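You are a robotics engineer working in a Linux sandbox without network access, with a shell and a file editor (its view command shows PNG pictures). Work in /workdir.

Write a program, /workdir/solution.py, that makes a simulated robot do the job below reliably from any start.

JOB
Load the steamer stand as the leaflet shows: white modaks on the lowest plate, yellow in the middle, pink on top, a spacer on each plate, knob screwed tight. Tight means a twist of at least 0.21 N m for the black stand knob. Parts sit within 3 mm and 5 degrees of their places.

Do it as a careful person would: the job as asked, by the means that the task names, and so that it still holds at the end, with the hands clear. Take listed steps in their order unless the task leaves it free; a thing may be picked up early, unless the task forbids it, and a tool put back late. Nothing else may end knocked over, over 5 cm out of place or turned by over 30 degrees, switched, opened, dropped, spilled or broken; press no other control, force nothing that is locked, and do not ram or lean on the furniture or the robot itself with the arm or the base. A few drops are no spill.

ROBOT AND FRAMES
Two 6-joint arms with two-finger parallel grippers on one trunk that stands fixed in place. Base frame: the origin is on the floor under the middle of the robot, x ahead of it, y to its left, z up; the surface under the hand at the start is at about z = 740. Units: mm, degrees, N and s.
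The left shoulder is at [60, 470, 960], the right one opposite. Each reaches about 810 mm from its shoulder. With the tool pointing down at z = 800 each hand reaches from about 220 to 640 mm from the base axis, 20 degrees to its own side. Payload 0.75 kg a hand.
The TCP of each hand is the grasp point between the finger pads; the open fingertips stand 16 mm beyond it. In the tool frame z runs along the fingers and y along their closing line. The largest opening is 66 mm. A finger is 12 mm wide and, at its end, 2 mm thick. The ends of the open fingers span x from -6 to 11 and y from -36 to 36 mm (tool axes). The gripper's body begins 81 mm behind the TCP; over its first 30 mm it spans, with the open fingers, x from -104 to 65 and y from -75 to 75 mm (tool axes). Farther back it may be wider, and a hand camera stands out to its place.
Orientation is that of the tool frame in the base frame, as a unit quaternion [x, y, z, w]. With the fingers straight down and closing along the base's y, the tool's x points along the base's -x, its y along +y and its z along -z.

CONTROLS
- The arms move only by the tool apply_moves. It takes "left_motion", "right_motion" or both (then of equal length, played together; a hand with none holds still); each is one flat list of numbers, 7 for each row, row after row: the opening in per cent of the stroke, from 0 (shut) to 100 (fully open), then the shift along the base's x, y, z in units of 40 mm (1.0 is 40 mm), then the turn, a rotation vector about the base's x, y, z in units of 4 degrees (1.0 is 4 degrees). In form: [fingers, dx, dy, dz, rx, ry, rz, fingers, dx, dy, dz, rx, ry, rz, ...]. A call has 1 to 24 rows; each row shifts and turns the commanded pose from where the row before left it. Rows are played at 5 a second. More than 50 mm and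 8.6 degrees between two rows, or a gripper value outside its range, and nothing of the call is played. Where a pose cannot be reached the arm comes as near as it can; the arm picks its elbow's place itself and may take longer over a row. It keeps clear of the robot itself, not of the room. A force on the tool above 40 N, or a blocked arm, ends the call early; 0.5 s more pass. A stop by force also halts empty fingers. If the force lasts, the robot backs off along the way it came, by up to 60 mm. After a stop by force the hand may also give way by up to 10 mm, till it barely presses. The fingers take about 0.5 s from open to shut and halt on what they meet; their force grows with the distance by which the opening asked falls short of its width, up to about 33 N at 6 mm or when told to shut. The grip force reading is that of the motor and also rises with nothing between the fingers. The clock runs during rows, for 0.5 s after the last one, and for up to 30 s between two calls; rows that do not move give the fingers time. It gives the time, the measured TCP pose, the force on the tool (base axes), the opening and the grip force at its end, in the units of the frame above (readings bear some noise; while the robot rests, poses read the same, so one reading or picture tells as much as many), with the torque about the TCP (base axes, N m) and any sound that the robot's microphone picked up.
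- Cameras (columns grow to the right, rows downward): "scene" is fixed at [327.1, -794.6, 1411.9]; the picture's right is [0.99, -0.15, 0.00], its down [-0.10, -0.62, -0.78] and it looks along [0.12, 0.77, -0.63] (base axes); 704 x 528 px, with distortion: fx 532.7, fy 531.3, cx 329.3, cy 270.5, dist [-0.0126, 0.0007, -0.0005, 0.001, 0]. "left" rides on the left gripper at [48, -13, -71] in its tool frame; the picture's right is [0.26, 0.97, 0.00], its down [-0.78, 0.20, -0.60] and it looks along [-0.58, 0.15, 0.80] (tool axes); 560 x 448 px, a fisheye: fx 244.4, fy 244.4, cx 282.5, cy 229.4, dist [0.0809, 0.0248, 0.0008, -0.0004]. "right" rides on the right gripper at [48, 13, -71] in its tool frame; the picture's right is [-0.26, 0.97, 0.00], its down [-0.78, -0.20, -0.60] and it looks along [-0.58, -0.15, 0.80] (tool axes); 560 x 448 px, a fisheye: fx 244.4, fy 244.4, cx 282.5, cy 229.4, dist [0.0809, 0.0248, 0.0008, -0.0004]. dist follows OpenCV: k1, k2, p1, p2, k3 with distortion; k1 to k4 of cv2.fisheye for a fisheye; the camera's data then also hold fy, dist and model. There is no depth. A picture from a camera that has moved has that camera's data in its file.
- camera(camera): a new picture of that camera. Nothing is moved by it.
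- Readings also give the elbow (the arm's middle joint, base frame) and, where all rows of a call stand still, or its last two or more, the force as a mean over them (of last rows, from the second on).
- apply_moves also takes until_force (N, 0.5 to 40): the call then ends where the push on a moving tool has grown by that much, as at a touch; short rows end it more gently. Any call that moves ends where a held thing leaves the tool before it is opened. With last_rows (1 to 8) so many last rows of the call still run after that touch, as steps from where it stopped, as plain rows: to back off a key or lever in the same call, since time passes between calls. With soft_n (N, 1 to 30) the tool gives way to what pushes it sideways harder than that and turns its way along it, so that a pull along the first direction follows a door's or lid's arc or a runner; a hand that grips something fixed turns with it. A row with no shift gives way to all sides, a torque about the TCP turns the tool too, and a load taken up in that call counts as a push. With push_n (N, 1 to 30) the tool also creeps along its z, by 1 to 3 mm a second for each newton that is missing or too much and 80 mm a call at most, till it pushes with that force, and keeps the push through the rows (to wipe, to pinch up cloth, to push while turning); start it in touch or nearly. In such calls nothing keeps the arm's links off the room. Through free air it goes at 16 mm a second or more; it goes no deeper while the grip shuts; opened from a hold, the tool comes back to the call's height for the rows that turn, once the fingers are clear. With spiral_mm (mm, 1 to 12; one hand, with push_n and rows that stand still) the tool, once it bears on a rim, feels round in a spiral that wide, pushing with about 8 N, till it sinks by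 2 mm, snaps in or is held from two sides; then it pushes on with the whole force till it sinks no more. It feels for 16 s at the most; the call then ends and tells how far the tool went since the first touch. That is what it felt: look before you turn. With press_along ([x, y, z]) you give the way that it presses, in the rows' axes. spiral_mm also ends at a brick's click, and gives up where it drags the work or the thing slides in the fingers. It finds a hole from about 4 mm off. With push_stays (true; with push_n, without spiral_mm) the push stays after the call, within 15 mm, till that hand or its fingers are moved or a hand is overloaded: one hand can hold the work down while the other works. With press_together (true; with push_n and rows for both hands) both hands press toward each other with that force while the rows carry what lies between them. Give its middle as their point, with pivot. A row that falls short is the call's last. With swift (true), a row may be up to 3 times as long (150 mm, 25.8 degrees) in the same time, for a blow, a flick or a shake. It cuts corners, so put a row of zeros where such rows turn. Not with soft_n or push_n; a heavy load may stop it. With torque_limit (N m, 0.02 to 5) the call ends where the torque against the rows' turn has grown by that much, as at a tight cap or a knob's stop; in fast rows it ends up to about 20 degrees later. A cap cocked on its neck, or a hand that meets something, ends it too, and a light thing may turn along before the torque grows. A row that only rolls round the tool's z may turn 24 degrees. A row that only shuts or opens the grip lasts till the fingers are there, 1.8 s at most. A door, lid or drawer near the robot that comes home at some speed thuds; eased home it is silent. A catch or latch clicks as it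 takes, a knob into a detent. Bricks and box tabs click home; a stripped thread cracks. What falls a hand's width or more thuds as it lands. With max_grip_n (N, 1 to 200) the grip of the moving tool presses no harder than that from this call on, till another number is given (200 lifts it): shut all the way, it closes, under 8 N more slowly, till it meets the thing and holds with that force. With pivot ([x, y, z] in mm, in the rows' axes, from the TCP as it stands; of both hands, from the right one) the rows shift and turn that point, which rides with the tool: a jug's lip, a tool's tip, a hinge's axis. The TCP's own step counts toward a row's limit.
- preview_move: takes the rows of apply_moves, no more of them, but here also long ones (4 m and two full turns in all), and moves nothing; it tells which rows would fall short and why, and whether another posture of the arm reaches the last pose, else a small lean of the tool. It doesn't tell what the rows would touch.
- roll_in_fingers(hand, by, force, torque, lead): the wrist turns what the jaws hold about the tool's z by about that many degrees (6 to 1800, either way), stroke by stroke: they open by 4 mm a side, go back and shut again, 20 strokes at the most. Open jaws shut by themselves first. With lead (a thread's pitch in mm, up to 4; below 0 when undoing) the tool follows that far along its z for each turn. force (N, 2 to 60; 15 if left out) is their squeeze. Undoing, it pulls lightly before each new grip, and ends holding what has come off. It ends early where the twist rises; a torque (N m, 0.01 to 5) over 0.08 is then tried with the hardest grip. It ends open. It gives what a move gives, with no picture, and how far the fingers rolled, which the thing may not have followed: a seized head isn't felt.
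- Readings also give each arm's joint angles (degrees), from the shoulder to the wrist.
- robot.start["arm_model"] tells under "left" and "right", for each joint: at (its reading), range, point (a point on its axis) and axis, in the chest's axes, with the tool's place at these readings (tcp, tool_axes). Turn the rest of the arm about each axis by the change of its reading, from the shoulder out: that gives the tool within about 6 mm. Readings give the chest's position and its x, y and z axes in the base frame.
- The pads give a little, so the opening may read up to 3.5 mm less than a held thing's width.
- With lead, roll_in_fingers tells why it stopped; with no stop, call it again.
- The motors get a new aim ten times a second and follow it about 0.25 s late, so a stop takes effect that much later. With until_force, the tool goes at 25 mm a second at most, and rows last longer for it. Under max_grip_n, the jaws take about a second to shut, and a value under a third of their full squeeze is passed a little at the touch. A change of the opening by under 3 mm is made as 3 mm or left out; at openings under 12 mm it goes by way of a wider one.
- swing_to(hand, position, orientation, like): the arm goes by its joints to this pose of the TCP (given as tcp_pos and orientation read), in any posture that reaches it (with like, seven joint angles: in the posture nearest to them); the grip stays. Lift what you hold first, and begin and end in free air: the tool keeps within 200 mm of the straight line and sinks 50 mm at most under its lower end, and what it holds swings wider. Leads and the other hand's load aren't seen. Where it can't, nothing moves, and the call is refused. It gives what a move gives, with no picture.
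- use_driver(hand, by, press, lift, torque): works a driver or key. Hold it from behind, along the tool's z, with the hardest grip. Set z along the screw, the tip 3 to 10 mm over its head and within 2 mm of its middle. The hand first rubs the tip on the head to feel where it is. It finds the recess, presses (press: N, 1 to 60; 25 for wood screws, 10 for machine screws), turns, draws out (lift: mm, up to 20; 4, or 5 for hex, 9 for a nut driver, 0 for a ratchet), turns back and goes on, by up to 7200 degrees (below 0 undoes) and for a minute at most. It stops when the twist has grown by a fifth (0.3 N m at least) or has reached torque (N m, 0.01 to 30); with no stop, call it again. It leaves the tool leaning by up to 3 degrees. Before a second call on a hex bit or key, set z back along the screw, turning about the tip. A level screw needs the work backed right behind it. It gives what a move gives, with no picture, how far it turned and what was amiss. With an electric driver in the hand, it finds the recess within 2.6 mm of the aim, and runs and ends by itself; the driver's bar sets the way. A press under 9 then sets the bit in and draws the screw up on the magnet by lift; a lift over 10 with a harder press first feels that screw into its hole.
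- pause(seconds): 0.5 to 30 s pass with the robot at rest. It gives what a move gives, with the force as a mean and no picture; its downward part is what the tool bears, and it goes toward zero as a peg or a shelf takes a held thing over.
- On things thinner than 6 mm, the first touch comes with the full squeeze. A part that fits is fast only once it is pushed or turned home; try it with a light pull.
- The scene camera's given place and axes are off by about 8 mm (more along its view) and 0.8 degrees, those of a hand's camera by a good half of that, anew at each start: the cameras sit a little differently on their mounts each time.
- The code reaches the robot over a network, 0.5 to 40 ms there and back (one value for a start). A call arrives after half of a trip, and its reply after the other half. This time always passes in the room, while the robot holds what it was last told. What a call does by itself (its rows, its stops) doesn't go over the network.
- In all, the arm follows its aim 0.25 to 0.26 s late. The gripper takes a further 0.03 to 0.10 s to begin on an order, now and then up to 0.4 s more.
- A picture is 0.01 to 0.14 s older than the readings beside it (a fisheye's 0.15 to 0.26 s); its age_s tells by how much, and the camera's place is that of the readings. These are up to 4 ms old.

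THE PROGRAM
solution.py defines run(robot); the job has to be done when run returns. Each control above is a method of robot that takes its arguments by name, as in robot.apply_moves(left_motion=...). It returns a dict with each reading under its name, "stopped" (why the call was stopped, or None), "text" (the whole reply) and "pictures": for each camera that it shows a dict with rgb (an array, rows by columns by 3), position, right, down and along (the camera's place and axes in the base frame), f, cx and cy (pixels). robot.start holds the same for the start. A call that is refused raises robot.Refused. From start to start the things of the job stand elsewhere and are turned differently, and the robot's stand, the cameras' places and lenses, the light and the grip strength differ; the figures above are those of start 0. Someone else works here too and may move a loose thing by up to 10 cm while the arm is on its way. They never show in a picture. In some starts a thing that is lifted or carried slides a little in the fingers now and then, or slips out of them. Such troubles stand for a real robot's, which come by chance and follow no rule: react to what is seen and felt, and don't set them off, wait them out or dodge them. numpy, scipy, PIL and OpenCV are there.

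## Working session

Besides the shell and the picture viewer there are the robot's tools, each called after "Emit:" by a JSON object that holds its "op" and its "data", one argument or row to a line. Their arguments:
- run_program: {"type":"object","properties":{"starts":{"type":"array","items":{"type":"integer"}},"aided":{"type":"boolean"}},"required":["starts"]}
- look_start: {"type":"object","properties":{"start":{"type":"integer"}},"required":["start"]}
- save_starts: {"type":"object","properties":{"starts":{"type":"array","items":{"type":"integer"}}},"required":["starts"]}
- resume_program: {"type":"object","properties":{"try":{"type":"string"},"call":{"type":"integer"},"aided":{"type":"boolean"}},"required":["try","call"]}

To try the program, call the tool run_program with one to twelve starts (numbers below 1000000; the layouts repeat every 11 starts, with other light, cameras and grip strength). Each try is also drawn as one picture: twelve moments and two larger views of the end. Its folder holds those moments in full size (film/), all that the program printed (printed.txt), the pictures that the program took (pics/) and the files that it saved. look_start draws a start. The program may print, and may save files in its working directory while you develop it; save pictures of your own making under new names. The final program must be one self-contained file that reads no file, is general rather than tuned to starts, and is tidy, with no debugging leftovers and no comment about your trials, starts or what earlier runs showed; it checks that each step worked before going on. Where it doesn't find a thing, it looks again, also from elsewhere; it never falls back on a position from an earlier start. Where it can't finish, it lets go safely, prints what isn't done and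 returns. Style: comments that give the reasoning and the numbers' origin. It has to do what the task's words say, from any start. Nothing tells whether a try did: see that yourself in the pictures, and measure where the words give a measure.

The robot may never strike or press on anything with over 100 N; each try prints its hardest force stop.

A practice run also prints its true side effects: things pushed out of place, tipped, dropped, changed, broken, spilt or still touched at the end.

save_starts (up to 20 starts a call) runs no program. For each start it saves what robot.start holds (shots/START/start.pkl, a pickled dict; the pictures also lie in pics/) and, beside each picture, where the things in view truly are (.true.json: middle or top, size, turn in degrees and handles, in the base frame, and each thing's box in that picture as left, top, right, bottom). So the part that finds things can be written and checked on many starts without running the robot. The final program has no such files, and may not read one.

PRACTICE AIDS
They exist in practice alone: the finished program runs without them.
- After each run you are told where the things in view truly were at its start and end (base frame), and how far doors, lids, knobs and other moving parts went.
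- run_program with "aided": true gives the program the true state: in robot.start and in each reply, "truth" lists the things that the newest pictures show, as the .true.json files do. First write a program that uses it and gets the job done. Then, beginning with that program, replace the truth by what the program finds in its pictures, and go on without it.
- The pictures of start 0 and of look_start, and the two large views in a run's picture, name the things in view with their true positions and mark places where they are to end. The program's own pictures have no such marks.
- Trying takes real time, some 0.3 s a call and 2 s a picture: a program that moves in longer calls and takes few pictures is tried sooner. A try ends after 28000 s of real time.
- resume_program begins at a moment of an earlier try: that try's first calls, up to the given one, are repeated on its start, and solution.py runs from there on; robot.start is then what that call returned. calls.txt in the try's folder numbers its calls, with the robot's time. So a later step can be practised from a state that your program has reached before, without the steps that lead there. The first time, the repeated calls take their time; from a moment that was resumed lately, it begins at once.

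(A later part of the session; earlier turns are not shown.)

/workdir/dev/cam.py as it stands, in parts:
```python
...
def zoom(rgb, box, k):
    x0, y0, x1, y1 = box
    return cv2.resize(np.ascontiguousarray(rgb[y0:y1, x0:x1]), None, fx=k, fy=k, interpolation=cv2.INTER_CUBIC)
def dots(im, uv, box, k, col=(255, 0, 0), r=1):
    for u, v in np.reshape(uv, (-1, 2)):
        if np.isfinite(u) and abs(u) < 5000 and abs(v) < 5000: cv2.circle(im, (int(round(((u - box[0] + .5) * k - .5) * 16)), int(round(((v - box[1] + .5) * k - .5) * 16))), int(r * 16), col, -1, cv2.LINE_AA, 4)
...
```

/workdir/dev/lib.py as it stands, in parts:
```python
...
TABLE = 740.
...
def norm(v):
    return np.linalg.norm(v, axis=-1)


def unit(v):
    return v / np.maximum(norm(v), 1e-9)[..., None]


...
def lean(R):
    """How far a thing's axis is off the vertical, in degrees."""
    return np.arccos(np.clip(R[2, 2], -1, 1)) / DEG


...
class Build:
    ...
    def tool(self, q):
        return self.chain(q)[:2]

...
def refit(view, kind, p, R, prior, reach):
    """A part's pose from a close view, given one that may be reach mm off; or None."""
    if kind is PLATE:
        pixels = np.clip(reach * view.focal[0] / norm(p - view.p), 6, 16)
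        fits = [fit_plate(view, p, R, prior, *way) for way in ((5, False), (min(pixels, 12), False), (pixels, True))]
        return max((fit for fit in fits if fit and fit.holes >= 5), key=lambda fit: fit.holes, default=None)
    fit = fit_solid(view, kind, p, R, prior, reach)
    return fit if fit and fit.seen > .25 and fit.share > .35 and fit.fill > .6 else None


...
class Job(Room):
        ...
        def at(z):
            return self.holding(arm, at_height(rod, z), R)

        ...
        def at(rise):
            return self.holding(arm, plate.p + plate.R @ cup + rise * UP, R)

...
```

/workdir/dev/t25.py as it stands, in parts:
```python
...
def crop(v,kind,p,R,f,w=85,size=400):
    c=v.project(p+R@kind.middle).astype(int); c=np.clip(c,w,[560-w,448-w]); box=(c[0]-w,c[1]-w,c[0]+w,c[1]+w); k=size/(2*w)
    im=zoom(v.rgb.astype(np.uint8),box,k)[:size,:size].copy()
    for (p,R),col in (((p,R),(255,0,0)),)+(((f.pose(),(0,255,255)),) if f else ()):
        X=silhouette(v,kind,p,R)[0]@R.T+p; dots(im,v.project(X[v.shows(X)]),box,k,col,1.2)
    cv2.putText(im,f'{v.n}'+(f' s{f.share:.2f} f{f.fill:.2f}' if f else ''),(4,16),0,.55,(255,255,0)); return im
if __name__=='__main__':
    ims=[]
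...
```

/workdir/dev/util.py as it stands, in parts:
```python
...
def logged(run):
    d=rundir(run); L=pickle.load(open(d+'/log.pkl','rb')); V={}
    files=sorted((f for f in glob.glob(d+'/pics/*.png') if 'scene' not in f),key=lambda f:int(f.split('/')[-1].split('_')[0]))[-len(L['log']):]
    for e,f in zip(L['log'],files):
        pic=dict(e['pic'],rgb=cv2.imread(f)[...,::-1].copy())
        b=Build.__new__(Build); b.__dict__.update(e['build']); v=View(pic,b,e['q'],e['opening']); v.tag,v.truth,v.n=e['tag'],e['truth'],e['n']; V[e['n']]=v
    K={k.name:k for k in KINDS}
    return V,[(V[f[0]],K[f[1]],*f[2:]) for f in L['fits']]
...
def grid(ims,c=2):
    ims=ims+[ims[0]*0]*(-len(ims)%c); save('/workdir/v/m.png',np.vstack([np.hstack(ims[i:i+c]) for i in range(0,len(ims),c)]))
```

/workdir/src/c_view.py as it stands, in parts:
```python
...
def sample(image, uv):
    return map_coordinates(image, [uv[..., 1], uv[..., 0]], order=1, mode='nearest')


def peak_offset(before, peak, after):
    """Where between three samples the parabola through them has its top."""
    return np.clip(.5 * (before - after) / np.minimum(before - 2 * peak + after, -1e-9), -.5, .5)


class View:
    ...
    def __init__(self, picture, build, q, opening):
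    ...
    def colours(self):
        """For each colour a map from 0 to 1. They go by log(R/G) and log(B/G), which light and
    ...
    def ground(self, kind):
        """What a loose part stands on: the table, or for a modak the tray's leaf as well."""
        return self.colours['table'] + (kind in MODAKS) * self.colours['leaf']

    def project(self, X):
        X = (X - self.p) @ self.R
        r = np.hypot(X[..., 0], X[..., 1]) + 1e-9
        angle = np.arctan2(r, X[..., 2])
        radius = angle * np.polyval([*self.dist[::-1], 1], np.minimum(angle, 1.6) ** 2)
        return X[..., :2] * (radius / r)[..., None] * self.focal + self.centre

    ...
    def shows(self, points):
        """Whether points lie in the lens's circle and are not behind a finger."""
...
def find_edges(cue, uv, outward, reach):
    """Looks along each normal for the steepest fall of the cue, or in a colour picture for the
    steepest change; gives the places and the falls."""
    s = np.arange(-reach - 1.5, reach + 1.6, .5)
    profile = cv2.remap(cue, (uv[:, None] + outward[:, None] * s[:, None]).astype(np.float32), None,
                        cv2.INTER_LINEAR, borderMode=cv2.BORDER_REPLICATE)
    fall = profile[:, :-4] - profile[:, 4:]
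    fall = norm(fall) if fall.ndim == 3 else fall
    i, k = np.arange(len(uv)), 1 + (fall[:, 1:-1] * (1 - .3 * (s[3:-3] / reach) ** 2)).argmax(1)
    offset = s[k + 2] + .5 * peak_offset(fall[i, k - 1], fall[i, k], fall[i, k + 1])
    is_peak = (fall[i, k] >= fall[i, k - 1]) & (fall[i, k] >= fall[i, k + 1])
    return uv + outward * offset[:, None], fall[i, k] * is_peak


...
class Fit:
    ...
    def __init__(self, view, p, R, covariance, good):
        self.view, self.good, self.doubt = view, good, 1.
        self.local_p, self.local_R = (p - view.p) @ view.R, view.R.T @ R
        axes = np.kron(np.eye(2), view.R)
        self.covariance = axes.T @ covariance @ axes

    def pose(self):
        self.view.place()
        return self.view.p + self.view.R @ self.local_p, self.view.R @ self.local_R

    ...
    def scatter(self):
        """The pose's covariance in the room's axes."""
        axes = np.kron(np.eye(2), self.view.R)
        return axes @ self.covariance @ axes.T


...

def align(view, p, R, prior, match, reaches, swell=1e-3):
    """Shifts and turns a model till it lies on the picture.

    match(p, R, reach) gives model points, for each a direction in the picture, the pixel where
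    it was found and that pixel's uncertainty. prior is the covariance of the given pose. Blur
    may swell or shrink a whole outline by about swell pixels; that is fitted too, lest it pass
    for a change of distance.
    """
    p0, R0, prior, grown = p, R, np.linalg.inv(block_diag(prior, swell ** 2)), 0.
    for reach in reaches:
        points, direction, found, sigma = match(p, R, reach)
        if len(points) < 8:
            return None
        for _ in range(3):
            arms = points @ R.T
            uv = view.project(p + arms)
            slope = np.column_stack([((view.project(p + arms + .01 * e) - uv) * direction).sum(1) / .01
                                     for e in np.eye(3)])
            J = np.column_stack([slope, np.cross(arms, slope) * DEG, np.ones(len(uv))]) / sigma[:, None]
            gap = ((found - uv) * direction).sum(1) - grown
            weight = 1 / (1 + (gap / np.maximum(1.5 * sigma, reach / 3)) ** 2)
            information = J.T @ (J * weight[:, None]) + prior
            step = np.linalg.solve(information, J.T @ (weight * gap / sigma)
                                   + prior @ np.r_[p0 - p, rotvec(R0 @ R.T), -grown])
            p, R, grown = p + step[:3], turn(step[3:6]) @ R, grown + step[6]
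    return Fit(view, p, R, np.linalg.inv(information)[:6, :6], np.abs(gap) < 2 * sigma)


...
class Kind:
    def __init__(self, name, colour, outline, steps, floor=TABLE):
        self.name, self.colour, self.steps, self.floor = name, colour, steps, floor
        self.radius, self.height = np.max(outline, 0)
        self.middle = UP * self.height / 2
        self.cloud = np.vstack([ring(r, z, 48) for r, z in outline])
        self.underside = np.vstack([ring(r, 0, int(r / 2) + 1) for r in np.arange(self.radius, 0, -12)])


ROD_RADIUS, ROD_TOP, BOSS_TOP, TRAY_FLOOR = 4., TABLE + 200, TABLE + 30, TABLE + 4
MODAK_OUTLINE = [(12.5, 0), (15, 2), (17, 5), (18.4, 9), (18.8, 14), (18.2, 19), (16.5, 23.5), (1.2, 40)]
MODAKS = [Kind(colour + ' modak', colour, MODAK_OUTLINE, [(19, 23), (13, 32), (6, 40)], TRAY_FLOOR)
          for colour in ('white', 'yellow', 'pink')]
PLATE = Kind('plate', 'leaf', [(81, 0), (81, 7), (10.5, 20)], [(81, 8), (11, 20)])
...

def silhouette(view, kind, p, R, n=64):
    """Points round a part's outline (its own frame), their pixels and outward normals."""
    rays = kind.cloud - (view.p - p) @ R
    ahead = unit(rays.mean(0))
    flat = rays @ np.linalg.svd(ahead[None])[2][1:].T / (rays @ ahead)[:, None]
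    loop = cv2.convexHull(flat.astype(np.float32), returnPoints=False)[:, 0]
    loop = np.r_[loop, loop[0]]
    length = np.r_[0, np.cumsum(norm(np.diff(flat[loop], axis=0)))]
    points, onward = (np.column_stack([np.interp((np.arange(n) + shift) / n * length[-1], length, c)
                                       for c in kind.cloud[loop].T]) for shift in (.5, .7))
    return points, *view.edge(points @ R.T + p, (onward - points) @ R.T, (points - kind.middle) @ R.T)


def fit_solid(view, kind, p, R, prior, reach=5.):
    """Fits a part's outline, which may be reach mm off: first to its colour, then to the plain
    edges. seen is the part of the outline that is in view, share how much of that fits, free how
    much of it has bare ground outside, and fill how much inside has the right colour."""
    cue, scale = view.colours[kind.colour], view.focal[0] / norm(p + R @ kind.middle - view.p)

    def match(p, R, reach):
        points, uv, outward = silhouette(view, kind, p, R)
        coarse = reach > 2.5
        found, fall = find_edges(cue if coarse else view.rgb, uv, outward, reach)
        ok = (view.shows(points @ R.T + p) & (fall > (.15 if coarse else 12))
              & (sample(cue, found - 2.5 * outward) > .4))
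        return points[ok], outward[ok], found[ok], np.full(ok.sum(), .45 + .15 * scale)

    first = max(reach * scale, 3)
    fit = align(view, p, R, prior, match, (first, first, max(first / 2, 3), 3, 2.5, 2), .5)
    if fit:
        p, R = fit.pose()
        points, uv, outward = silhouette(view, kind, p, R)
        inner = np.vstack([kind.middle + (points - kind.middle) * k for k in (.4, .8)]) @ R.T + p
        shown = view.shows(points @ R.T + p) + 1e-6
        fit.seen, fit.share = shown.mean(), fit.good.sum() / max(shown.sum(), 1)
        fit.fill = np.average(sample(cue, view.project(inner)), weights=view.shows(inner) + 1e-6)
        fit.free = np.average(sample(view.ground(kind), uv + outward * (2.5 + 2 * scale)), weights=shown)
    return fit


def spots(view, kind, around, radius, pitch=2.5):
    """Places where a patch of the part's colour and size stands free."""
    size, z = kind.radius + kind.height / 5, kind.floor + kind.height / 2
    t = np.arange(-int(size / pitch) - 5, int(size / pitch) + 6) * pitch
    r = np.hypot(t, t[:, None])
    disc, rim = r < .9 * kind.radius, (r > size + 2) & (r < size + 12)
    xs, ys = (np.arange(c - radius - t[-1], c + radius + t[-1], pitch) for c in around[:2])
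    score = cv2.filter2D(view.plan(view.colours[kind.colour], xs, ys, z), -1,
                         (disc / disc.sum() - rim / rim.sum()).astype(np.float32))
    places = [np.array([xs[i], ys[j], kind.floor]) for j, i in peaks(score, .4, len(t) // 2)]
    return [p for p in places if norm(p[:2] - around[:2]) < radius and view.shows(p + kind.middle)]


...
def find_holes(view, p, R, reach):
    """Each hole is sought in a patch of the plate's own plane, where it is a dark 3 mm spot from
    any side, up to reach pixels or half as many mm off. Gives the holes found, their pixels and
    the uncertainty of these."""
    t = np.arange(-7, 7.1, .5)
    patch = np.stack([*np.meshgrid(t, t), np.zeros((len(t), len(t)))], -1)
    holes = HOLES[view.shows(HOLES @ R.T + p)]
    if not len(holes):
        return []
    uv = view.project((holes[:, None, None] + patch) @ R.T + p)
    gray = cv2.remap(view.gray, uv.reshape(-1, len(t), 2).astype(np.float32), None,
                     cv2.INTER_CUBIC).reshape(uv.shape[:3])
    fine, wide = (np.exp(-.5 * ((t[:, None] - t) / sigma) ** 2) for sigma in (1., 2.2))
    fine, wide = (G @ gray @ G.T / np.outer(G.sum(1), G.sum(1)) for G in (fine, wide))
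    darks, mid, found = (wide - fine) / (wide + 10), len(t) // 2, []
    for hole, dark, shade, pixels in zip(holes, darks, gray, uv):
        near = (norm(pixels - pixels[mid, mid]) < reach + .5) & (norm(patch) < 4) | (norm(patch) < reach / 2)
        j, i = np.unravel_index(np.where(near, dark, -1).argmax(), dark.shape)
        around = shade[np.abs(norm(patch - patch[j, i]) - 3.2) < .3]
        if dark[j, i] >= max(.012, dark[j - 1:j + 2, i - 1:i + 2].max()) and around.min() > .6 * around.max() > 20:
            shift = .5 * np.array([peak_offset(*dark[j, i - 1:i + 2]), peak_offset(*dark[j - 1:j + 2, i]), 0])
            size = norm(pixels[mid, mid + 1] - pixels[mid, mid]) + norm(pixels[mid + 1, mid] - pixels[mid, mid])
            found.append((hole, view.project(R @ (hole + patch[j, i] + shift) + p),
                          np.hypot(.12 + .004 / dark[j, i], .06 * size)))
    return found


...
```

```bash
cd /workdir; python3 - <<'E'
import re
s=open('src/c_view.py').read()
old=s[s.index('def fit_solid('):s.index('def spots(')]
new='''def fit_solid(view, kind, p, R, prior, reach=5., squeeze=1.):
    """Fits a part's outline, which may be reach mm off and squeezed along its own y. The outline
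    is first tried as a whole all over the plane in which its place is least known, so that no
    stray edge catches it. seen is the part of it that is in view, share how much of that fits,
    free how much has bare ground outside, and fill how much inside has the right colour."""
    cue, scale = view.colours[kind.colour], view.focal[0] / norm(p + R @ kind.middle - view.p)
    sigma = .45 + kind.rough * scale
    points, _, outward = silhouette(view, kind, p, R, squeeze)
    shown = view.shows(points @ R.T + p)
    if shown.sum() < 8:
        return None
    t = np.linspace(-reach, reach, 2 * int(reach * max(scale, 1) / 1.2) + 1)
    shifts = np.array(list(itertools.product(t, t))) @ np.linalg.eigh(prior[:3, :3])[1][:, 1:].T
    uv, step = view.project(points[shown] @ R.T + p + shifts[:, None]), outward[shown] * (1 + sigma)
    inside, outside = (pixels(view.rgb, uv + way * step) for way in (-1, 1))
    own, beyond = (pixels(cue, uv + 1.5 * way * step) for way in (-1, 1))
    contrast = np.minimum(norm(np.log((inside + 10) / (outside + 10))) / .5, 1)
    score = (own * contrast + (own - beyond) / 2).mean(1) - .05 * (norm(shifts) / reach) ** 2

    def match(p, R, reach):
        points, uv, outward = silhouette(view, kind, p, R, squeeze)
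        found, fall = find_edges(view.rgb, uv, outward, reach)
        ok = view.shows(points @ R.T + p) & (fall > 12) & (sample(cue, found - 2.5 * outward) > .4)
        return points[ok], outward[ok], found[ok], np.full(ok.sum(), sigma)

    fit = align(view, p, R, prior, match, np.array([2.5, 2, 1.5, 1]) + sigma, .3 + sigma / 2, shifts[score.argmax()])
    if fit:
        p, R = fit.pose()
        points, uv, outward = silhouette(view, kind, p, R, squeeze)
        inner = np.vstack([kind.middle + (points - kind.middle) * k for k in (.4, .8)]) @ R.T + p
        shown = view.shows(points @ R.T + p) + 1e-6
        fit.seen, fit.share = shown.mean(), fit.good.sum() / max(shown.sum(), 1)
        fit.fill = np.average(sample(cue, view.project(inner)), weights=view.shows(inner) + 1e-6)
        fit.free = np.average(sample(view.ground(kind), uv + outward * (2.5 + 2 * scale)), weights=shown)
    return fit


'''
s=s.replace(old,new)
s=s.replace('''def silhouette(view, kind, p, R, n=64):
    """Points round a part's outline (its own frame), their pixels and outward normals."""
    rays = kind.cloud - (view.p - p) @ R''','''def silhouette(view, kind, p, R, squeeze=1., n=64):
    """Points round a part's outline (its own frame), their pixels and outward normals."""
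    cloud = kind.cloud * [1, squeeze, 1]
    rays = cloud - (view.p - p) @ R''').replace("for c in kind.cloud[loop].T])","for c in cloud[loop].T])")
s=s.replace('''def align(view, p, R, prior, match, reaches, swell=1e-3):''','''def align(view, p, R, prior, match, reaches, swell=1e-3, shift=0.):''')
s=s.replace('''    for a change of distance.
    """
    p0, R0, prior, grown = p, R, np.linalg.inv(block_diag(prior, swell ** 2)), 0.
''','''    for a change of distance. The search begins at the given pose plus shift.
    """
    p0, R0, prior, grown = p, R, np.linalg.inv(block_diag(prior, swell ** 2)), 0.
    p = p + shift
''')
s=s.replace('''def peak_offset(before''','''def pixels(image, uv):
    """Like sample, for a grid of places and any number of channels."""
    return cv2.remap(image, uv.astype(np.float32), None, cv2.INTER_LINEAR, borderMode=cv2.BORDER_REPLICATE)


def peak_offset(before''')
s=s.replace('''    profile = cv2.remap(cue, (uv[:, None] + outward[:, None] * s[:, None]).astype(np.float32), None,
                        cv2.INTER_LINEAR, borderMode=cv2.BORDER_REPLICATE)
''','''    profile = pixels(cue, uv[:, None] + outward[:, None] * s[:, None])
''')
s=s.replace('''    def __init__(self, name, colour, outline, steps, floor=TABLE):
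        self.name, self.colour, self.steps, self.floor = name, colour, steps, floor''','''    def __init__(self, name, colour, outline, steps, floor=TABLE, rough=.15):
        self.name, self.colour, self.steps, self.floor, self.rough = name, colour, steps, floor, rough''')
s=s.replace("[(19, 23), (13, 32), (6, 40)], TRAY_FLOOR)","[(19, 23), (13, 32), (6, 40)], TRAY_FLOOR, .4)")
s=s.replace("for hole, dark, shade, pixels in zip(holes, darks, gray, uv):\n        near = (norm(pixels - pixels[mid, mid])","for hole, dark, shade, at in zip(holes, darks, gray, uv):\n        near = (norm(at - at[mid, mid])")
s=s.replace("size = norm(pixels[mid, mid + 1] - pixels[mid, mid]) + norm(pixels[mid + 1, mid] - pixels[mid, mid])","size = norm(at[mid, mid + 1] - at[mid, mid]) + norm(at[mid + 1, mid] - at[mid, mid])")
open('src/c_view.py','w').write(s)
s=open('src/f_room.py').read()
s=s.replace("pixels = np.clip(reach * view.focal[0] / norm(p - view.p), 6, 16)","far = np.clip(reach * view.focal[0] / norm(p - view.p), 6, 16)").replace("(min(pixels, 12), False), (pixels, True))","(min(far, 12), False), (far, True))")
open('src/f_room.py','w').write(s)
E
cp dev/lib.py dev/lib_old.py; ./build.sh dev/z_dev.py dev/e9.py
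cat > dev/t26.py <<'E'
from util import *
import lib_old
def squeezed(v,kind,p,R,tag):
    if 'hold' in tag and kind in MODAKS:
        T=v.build.tool(v.q)[1]; y=unit(T[:,1]-R[:,2]*(R[:,2]@T[:,1])); return np.column_stack([np.cross(y,R[:,2]),y,R[:,2]]), min(1,v.opening/37.)
    return R,1.
def crop(v,kind,p,R,f,sq,w=70,size=266):
    c=v.project(p+R@kind.middle).astype(int); c=np.clip(c,w,[560-w,448-w]); box=(c[0]-w,c[1]-w,c[0]+w,c[1]+w); k=size/(2*w)
    im=zoom(v.rgb.astype(np.uint8),box,k)[:size,:size].copy()
    for (p,R),col in (((f.pose(),(255,0,0)),) if f else ()):
        X=silhouette(v,kind,p,R,sq)[0]@R.T+p; dots(im,v.project(X[v.shows(X)]),box,k,col,1.)
    cv2.putText(im,f'{v.n}'+(f' s{f.share:.2f} f{f.fill:.2f}' if f else ''),(4,16),0,.55,(255,255,0)); return im
if __name__=='__main__':
  ims=[]
  for run in sys.argv[1:]:
    V,F=logged(run)
    for v,kind,p,R,prior,reach,tag in F:
        if kind is PLATE: continue
        R,sq=squeezed(v,kind,p,R,tag); t=time.time(); f=fit_solid(v,kind,p,R,prior,reach,sq); t=time.time()-t
        print(run,v.n,tag[:18].ljust(18),kind.name[:6].ljust(6),*((f.pose()[0]-p,'lean %.1f seen %.2f share %.2f fill %.2f'%(lean(f.pose()[1]),f.seen,f.share,f.fill),np.sqrt(np.diag(f.scatter()))[:3]) if f else ['NONE']),'%.2f'%t)
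        if kind in MODAKS: ims.append(crop(v,kind,p,R,f,sq))
  grid(ims[:30],6)
E
cd dev; python3 t26.py 014_start0 014_start1
```

```text
014_start0 59 sight<bring_stand  stand  [ 1.84 -3.02  1.12] lean 0.4 seen 0.73 share 0.81 fill 1.00 [0.3  0.59 0.74] 0.04
014_start0 68 sight<bring_stand  stand  [2.   4.03 0.17] lean 0.4 seen 0.72 share 0.61 fill 0.97 [0.26 0.74 0.8 ] 0.03
014_start0 111 sight<take         spacer [0.03 0.77 0.13] lean 0.1 seen 1.00 share 0.50 fill 0.97 [0.44 0.93 0.74] 0.04
014_start0 114 sight<take         spacer [-0.66 -1.97 -0.6 ] lean 0.3 seen 1.00 share 0.77 fill 1.00 [0.39 0.86 0.23] 0.03
014_start0 117 check_hold<take    spacer [1.29 0.92 0.24] lean 0.4 seen 0.89 share 0.70 fill 1.00 [0.33 0.68 0.18] 0.03
014_start0 119 check_hold<thread  spacer [ 0.15 -0.02 -0.4 ] lean 1.2 seen 0.91 share 0.83 fill 1.00 [0.13 0.73 0.18] 0.03
014_start0 124 check_hold<thread  spacer [ 0.09 -0.16 -0.13] lean 1.3 seen 0.91 share 0.71 fill 1.00 [0.14 0.77 0.17] 0.03
014_start0 130 check_hold<thread  spacer [-0.05 -0.17 -0.05] lean 1.9 seen 0.92 share 0.76 fill 1.00 [0.14 0.75 0.15] 0.03
014_start0 136 check_hold<thread  spacer [ 0.   -0.3  -0.12] lean 1.3 seen 0.89 share 0.72 fill 1.00 [0.13 0.76 0.16] 0.03
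014_start0 141 sight<thread       spacer [0.15 1.01 0.26] lean 0.6 seen 1.00 share 0.66 fill 0.97 [0.16 1.24 0.67] 0.03
014_start0 145 sight<take         white  [0.72 0.12 0.82] lean 0.0 seen 1.00 share 0.58 fill 1.00 [0.2  1.29 1.2 ] 0.04
014_start0 148 sight<take         white  [-0.08  0.15  0.33] lean 0.1 seen 1.00 share 0.48 fill 0.92 [0.21 1.17 0.52] 0.03
014_start0 151 check_hold<take    white  [ 0.02 -0.92 -2.02] lean 0.1 seen 0.92 share 0.64 fill 0.93 [0.23 0.81 0.45] 0.03
014_start0 153 check_hold<fill    white  [-0.07 -0.07 -0.17] lean 0.6 seen 0.92 share 0.58 fill 0.94 [0.6  0.61 0.45] 0.03
014_start0 155 check_hold<fill    white  [ 0.1  -0.1   0.17] lean 1.5 seen 0.91 share 0.52 fill 0.94 [0.61 0.61 0.46] 0.03
014_start0 160 sight<fill         white  [ 2.43 -1.11 -0.88] lean 1.0 seen 1.00 share 0.56 fill 1.00 [0.69 0.84 1.07] 0.03
014_start0 164 sight<take         white  [ 0.54 -1.05  0.13] lean 0.0 seen 1.00 share 0.37 fill 1.00 [0.54 0.26 1.39] 0.03
014_start0 180 sight<take         white  [ 2.   -1.93 -0.09] lean 0.0 seen 1.00 share 0.44 fill 1.00 [0.56 0.23 1.4 ] 0.03
014_start0 196 sight<take         white  [-1.05 -1.4  -0.1 ] lean 0.1 seen 1.00 share 0.39 fill 1.00 [0.55 0.26 1.4 ] 0.03
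014_start1 75 sight<bring_stand  stand  [ 0.33 -1.24  1.05] lean 0.0 seen 0.69 share 0.86 fill 0.99 [0.36 0.55 0.74] 0.02
014_start1 84 sight<bring_stand  stand  [ 0.45 -1.03 -0.25] lean 0.1 seen 0.67 share 0.67 fill 0.96 [0.67 1.1  0.99] 0.02
014_start1 126 sight<take         spacer [0.47 0.6  0.33] lean 0.0 seen 1.00 share 0.56 fill 1.00 [0.94 0.33 0.62] 0.03
014_start1 129 sight<take         spacer [ 1.29  0.01 -0.42] lean 0.1 seen 1.00 share 0.92 fill 1.00 [0.68 0.24 0.13] 0.02
014_start1 133 sight<take         spacer [ 0.34  0.06 -0.01] lean 0.3 seen 1.00 share 0.89 fill 1.00 [0.72 0.24 0.13] 0.02
014_start1 136 check_hold<take    spacer [-0.3  -0.15  0.14] lean 0.9 seen 0.86 share 0.64 fill 1.00 [0.66 0.23 0.19] 0.02
014_start1 139 check_hold<thread  spacer [ 0.06 -0.09 -0.09] lean 1.0 seen 0.86 share 0.82 fill 1.00 [0.11 0.66 0.2 ] 0.02
014_start1 151 check_hold<thread  spacer [-0.02 -0.1  -0.07] lean 0.6 seen 0.86 share 0.78 fill 1.00 [0.12 0.67 0.19] 0.02
014_start1 158 check_hold<thread  spacer [ 0.07 -0.27 -0.01] lean 2.1 seen 0.84 share 0.76 fill 1.00 [0.13 0.69 0.23] 0.02
014_start1 170 check_hold<thread  spacer [ 0.12 -0.33  0.01] lean 2.1 seen 0.84 share 0.74 fill 1.00 [0.13 0.68 0.2 ] 0.02
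014_start1 188 sight<set_down     spacer [-2.45 -0.61 -0.76] lean 0.4 seen 1.00 share 0.56 fill 1.00 [0.94 0.34 0.65] 0.02
014_start1 207 sight<take         spacer [ 0.56 -1.25  0.59] lean 0.1 seen 1.00 share 0.53 fill 1.00 [0.93 0.31 0.63] 0.03
014_start1 210 sight<take         spacer [ 0.45  0.34 -1.06] lean 0.2 seen 1.00 share 0.87 fill 1.00 [0.71 0.24 0.15] 0.02
014_start1 213 check_hold<take    spacer [ 0.15 -0.02  0.29] lean 0.7 seen 0.83 share 0.70 fill 1.00 [0.65 0.23 0.21] 0.02
014_start1 216 check_hold<thread  spacer [ 0.09  0.19 -0.09] lean 0.8 seen 0.84 share 0.81 fill 1.00 [0.12 0.67 0.21] 0.02
014_start1 229 check_hold<thread  spacer [ 0.1  -0.09 -0.03] lean 0.4 seen 0.83 share 0.85 fill 1.00 [0.11 0.67 0.21] 0.02
014_start1 234 sight<thread       spacer [-0.48  0.78 -0.78] lean 0.5 seen 1.00 share 0.42 fill 0.86 [0.17 1.3  0.7 ] 0.02
014_start1 238 sight<take         white  [-0.43  1.04  0.73] lean 0.1 seen 1.00 share 0.61 fill 0.99 [1.19 0.38 1.18] 0.02
014_start1 242 sight<take         white  [-0.13  0.11 -0.06] lean 0.3 seen 1.00 share 0.44 fill 0.88 [1.07 0.43 0.52] 0.02
014_start1 245 check_hold<take    white  [-0.41  0.24 -1.35] lean 1.9 seen 0.92 share 0.59 fill 0.80 [0.8  0.28 0.46] 0.02
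014_start1 255 sight<set_down     white  [0.23 0.62 0.38] lean 0.6 seen 1.00 share 0.72 fill 0.99 [1.08 0.38 1.13] 0.02
014_start1 267 sight<take         white  [-2.46  0.17  0.79] lean 0.1 seen 1.00 share 0.64 fill 0.98 [1.13 0.4  1.18] 0.03
014_start1 270 sight<take         white  [-0.1   0.32 -0.54] lean 0.3 seen 1.00 share 0.47 fill 0.87 [1.08 0.42 0.52] 0.02
014_start1 273 check_hold<take    white  [ 0.39  0.09 -0.15] lean 2.0 seen 0.91 share 0.67 fill 0.79 [0.81 0.27 0.44] 0.02
014_start1 276 check_hold<fill    white  [ 0.2  -0.6  -1.48] lean 0.9 seen 0.92 share 0.68 fill 0.94 [0.59 0.6  0.45] 0.03
014_start1 278 check_hold<fill    white  [-0.12 -0.11 -0.03] lean 0.4 seen 0.92 share 0.68 fill 0.94 [0.59 0.6  0.47] 0.03
014_start1 287 sight<fill         white  [ 0.95 -1.79 -0.69] lean 0.6 seen 1.00 share 0.78 fill 1.00 [0.68 0.78 1.06] 0.02
014_start1 291 sight<take         white  [-0.45 -1.08 -0.19] lean 0.0 seen 1.00 share 0.61 fill 1.00 [0.5  0.22 1.39] 0.03
014_start1 294 sight<take         white  [1.24 0.14 0.9 ] lean 0.0 seen 1.00 share 0.47 fill 0.93 [0.59 0.24 1.13] 0.02
014_start1 310 sight<take         white  [-1.13  1.4  -0.12] lean 0.0 seen 1.00 share 0.52 fill 1.00 [0.48 0.26 1.39] 0.03
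014_start1 313 sight<take         white  [ 0.47 -1.15  0.16] lean 0.1 seen 1.00 share 0.52 fill 0.97 [0.56 0.25 1.13] 0.02
014_start1 329 sight<take         white  [ 1.62 -0.76 -0.04] lean 0.1 seen 1.00 share 0.62 fill 1.00 [0.51 0.22 1.39] 0.03
014_start1 333 sight<take         white  [0.83 0.55 0.63] lean 0.1 seen 1.00 share 0.42 fill 0.93 [0.59 0.23 1.12] 0.02
```

View /workdir/v/m.png

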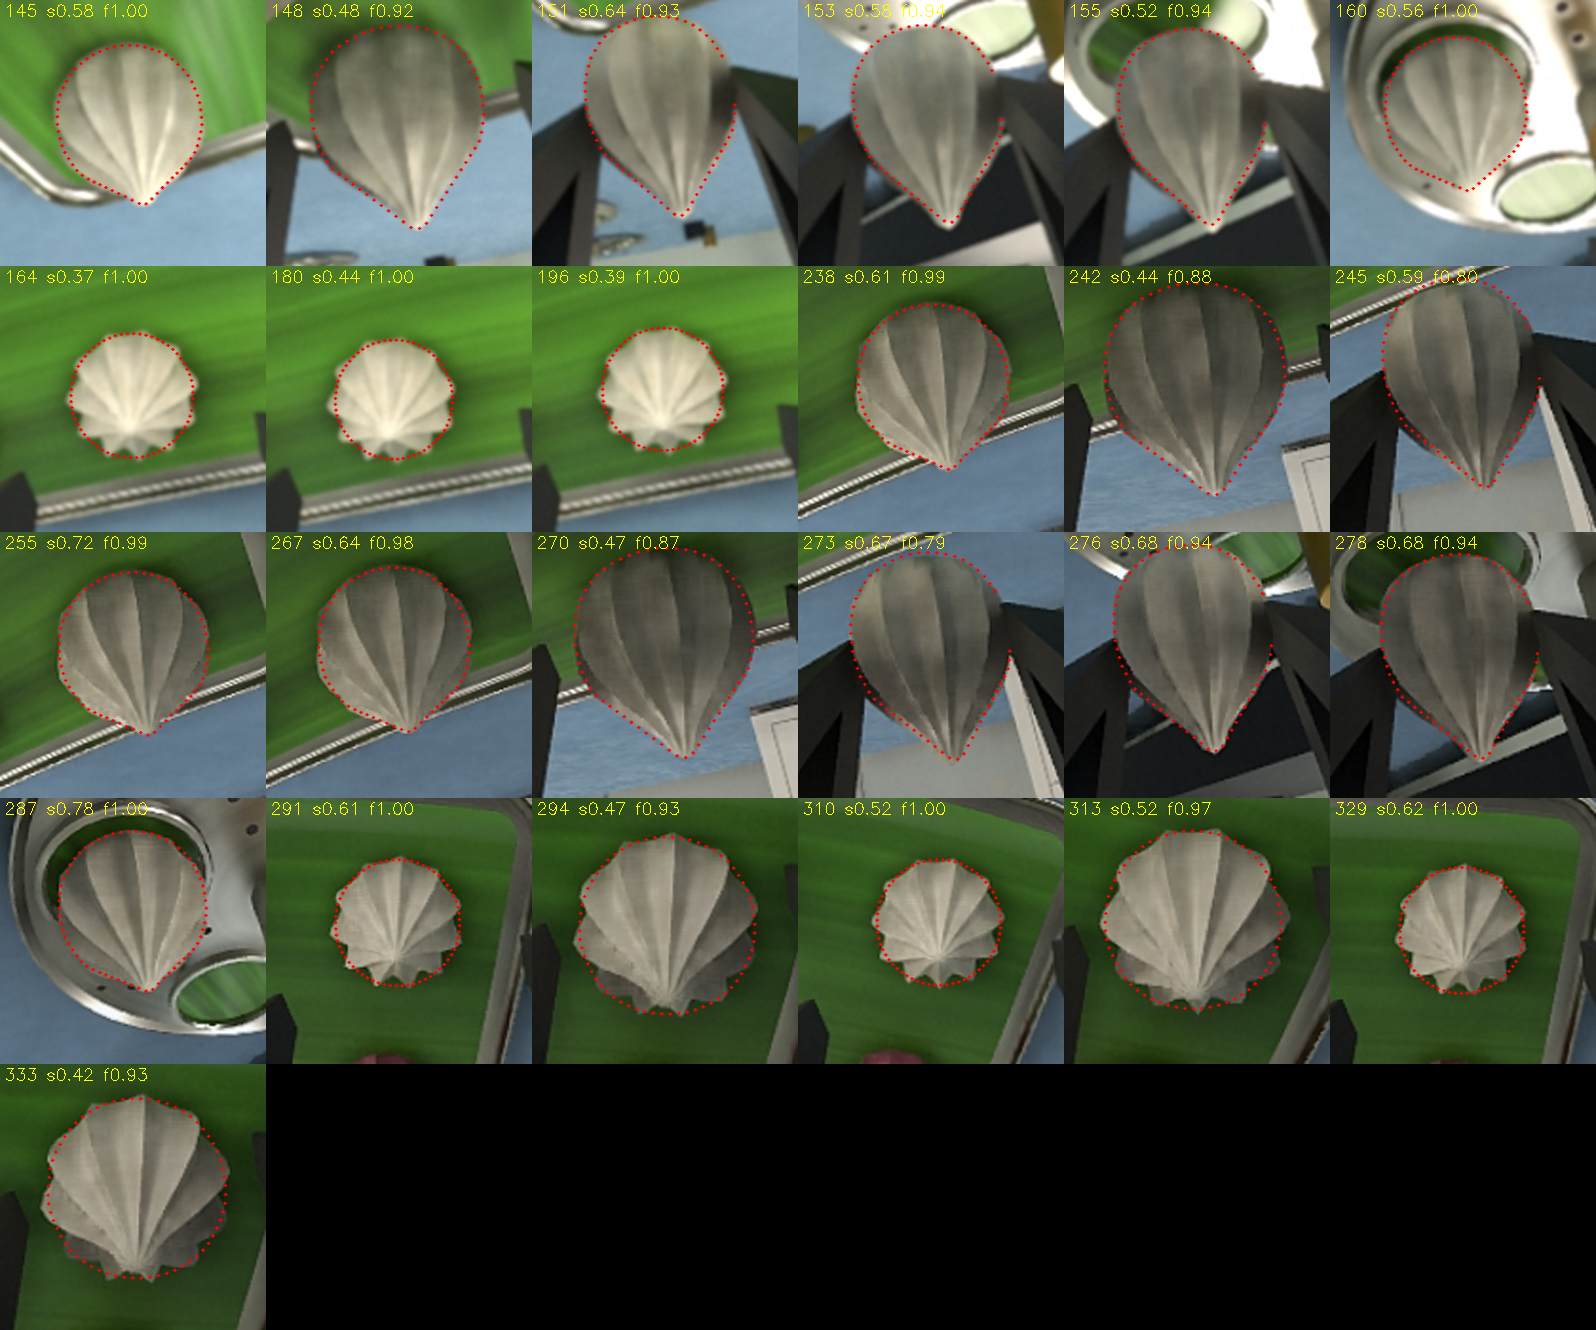

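```bash
cd /workdir/dev; cat > t27.py <<'E'
from util import *
from t26 import squeezed
ims=[]
for run,n in (('014_start0',160),('014_start1',287)):
    V,F=logged(run)
    for v,kind,p,R,prior,reach,tag in F:
        if v.n!=n or kind is PLATE: continue
        f=fit_solid(v,kind,p,R,prior,reach); w=50; c=v.project(p+R@kind.middle).astype(int); box=(c[0]-w,c[1]-w,c[0]+w,c[1]+w); k=5
        for img in (255*(v.rgb/255)**.6, np.repeat(255*v.colours['white'][...,None],3,2)):
            im=zoom(img.astype(np.uint8),box,k)
            for (pp,RR),col in (((p,R),(0,0,255)),(f.pose(),(255,0,0))):
                X=silhouette(v,kind,pp,RR)[0]@RR.T+pp; dots(im,v.project(X),box,k,col,1.5)
            ims.append(im)
        print([t for t in v.truth if 'plate' in t['name'] or 'white' in t['name']])
grid(ims,2)
E
python3 t27.py | cut -c1-900
```

```text
[{'name': 'steamer plate', 'centre': [310.0, -7.0, 780.0], 'size': [162.0, 162.0, 20.0], 'yaw': 155.0, 'tilt': 0, 'foot_top_z': [770.0, 790.0]}, {'name': 'white modak', 'centre': [387.0, -437.0, 764.0], 'size': [38.0, 38.0, 40.0], 'yaw': 1.0, 'tilt': 0, 'foot_top_z': [744.0, 784.0]}, {'name': 'white modak', 'centre': [345.0, -300.0, 764.0], 'size': [38.0, 38.0, 40.0], 'yaw': -73.0, 'tilt': 0, 'foot_top_z': [744.0, 784.0]}, {'name': 'white modak', 'centre': [358.0, 11.0, 794.0], 'size': [38.0, 38.0, 40.0], 'yaw': -60.0, 'tilt': 0, 'foot_top_z': [774.0, 814.0]}, {'name': 'white modak', 'centre': [573.0, -305.0, 764.0], 'size': [38.0, 38.0, 40.0], 'yaw': -63.0, 'tilt': 0, 'foot_top_z': [744.0, 784.0]}, {'name': 'steamer plate', 'centre': [692.0, 129.0, 750.0], 'size': [162.0, 162.0, 20.0], 'yaw': -85.0, 'tilt': 0, 'foot_top_z': [740.0, 760.0]}, {'name': 'steamer plate', 'centre': [681.0, 37
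[{'name': 'steamer plate', 'centre': [312.0, -7.0, 780.0], 'size': [162.0, 162.0, 20.0], 'yaw': 157.0, 'tilt': 0, 'foot_top_z': [770.0, 790.0]}, {'name': 'white modak', 'centre': [446.0, -463.0, 764.0], 'size': [38.0, 38.0, 40.0], 'yaw': -15.0, 'tilt': 0, 'foot_top_z': [744.0, 784.0]}, {'name': 'white modak', 'centre': [443.0, -319.0, 764.0], 'size': [38.0, 38.0, 40.0], 'yaw': -89.0, 'tilt': 0, 'foot_top_z': [744.0, 784.0]}, {'name': 'white modak', 'centre': [358.0, 12.0, 794.0], 'size': [38.0, 38.0, 40.0], 'yaw': 32.0, 'tilt': 0, 'foot_top_z': [774.0, 814.0]}, {'name': 'white modak', 'centre': [660.0, -387.0, 764.0], 'size': [38.0, 38.0, 40.0], 'yaw': -79.0, 'tilt': 0, 'foot_top_z': [744.0, 784.0]}, {'name': 'steamer plate', 'centre': [671.0, 102.0, 750.0], 'size': [162.0, 162.0, 20.0], 'yaw': -78.0, 'tilt': 0, 'foot_top_z': [740.0, 760.0]}, {'name': 'steamer plate', 'centre': [666.0, 3
```

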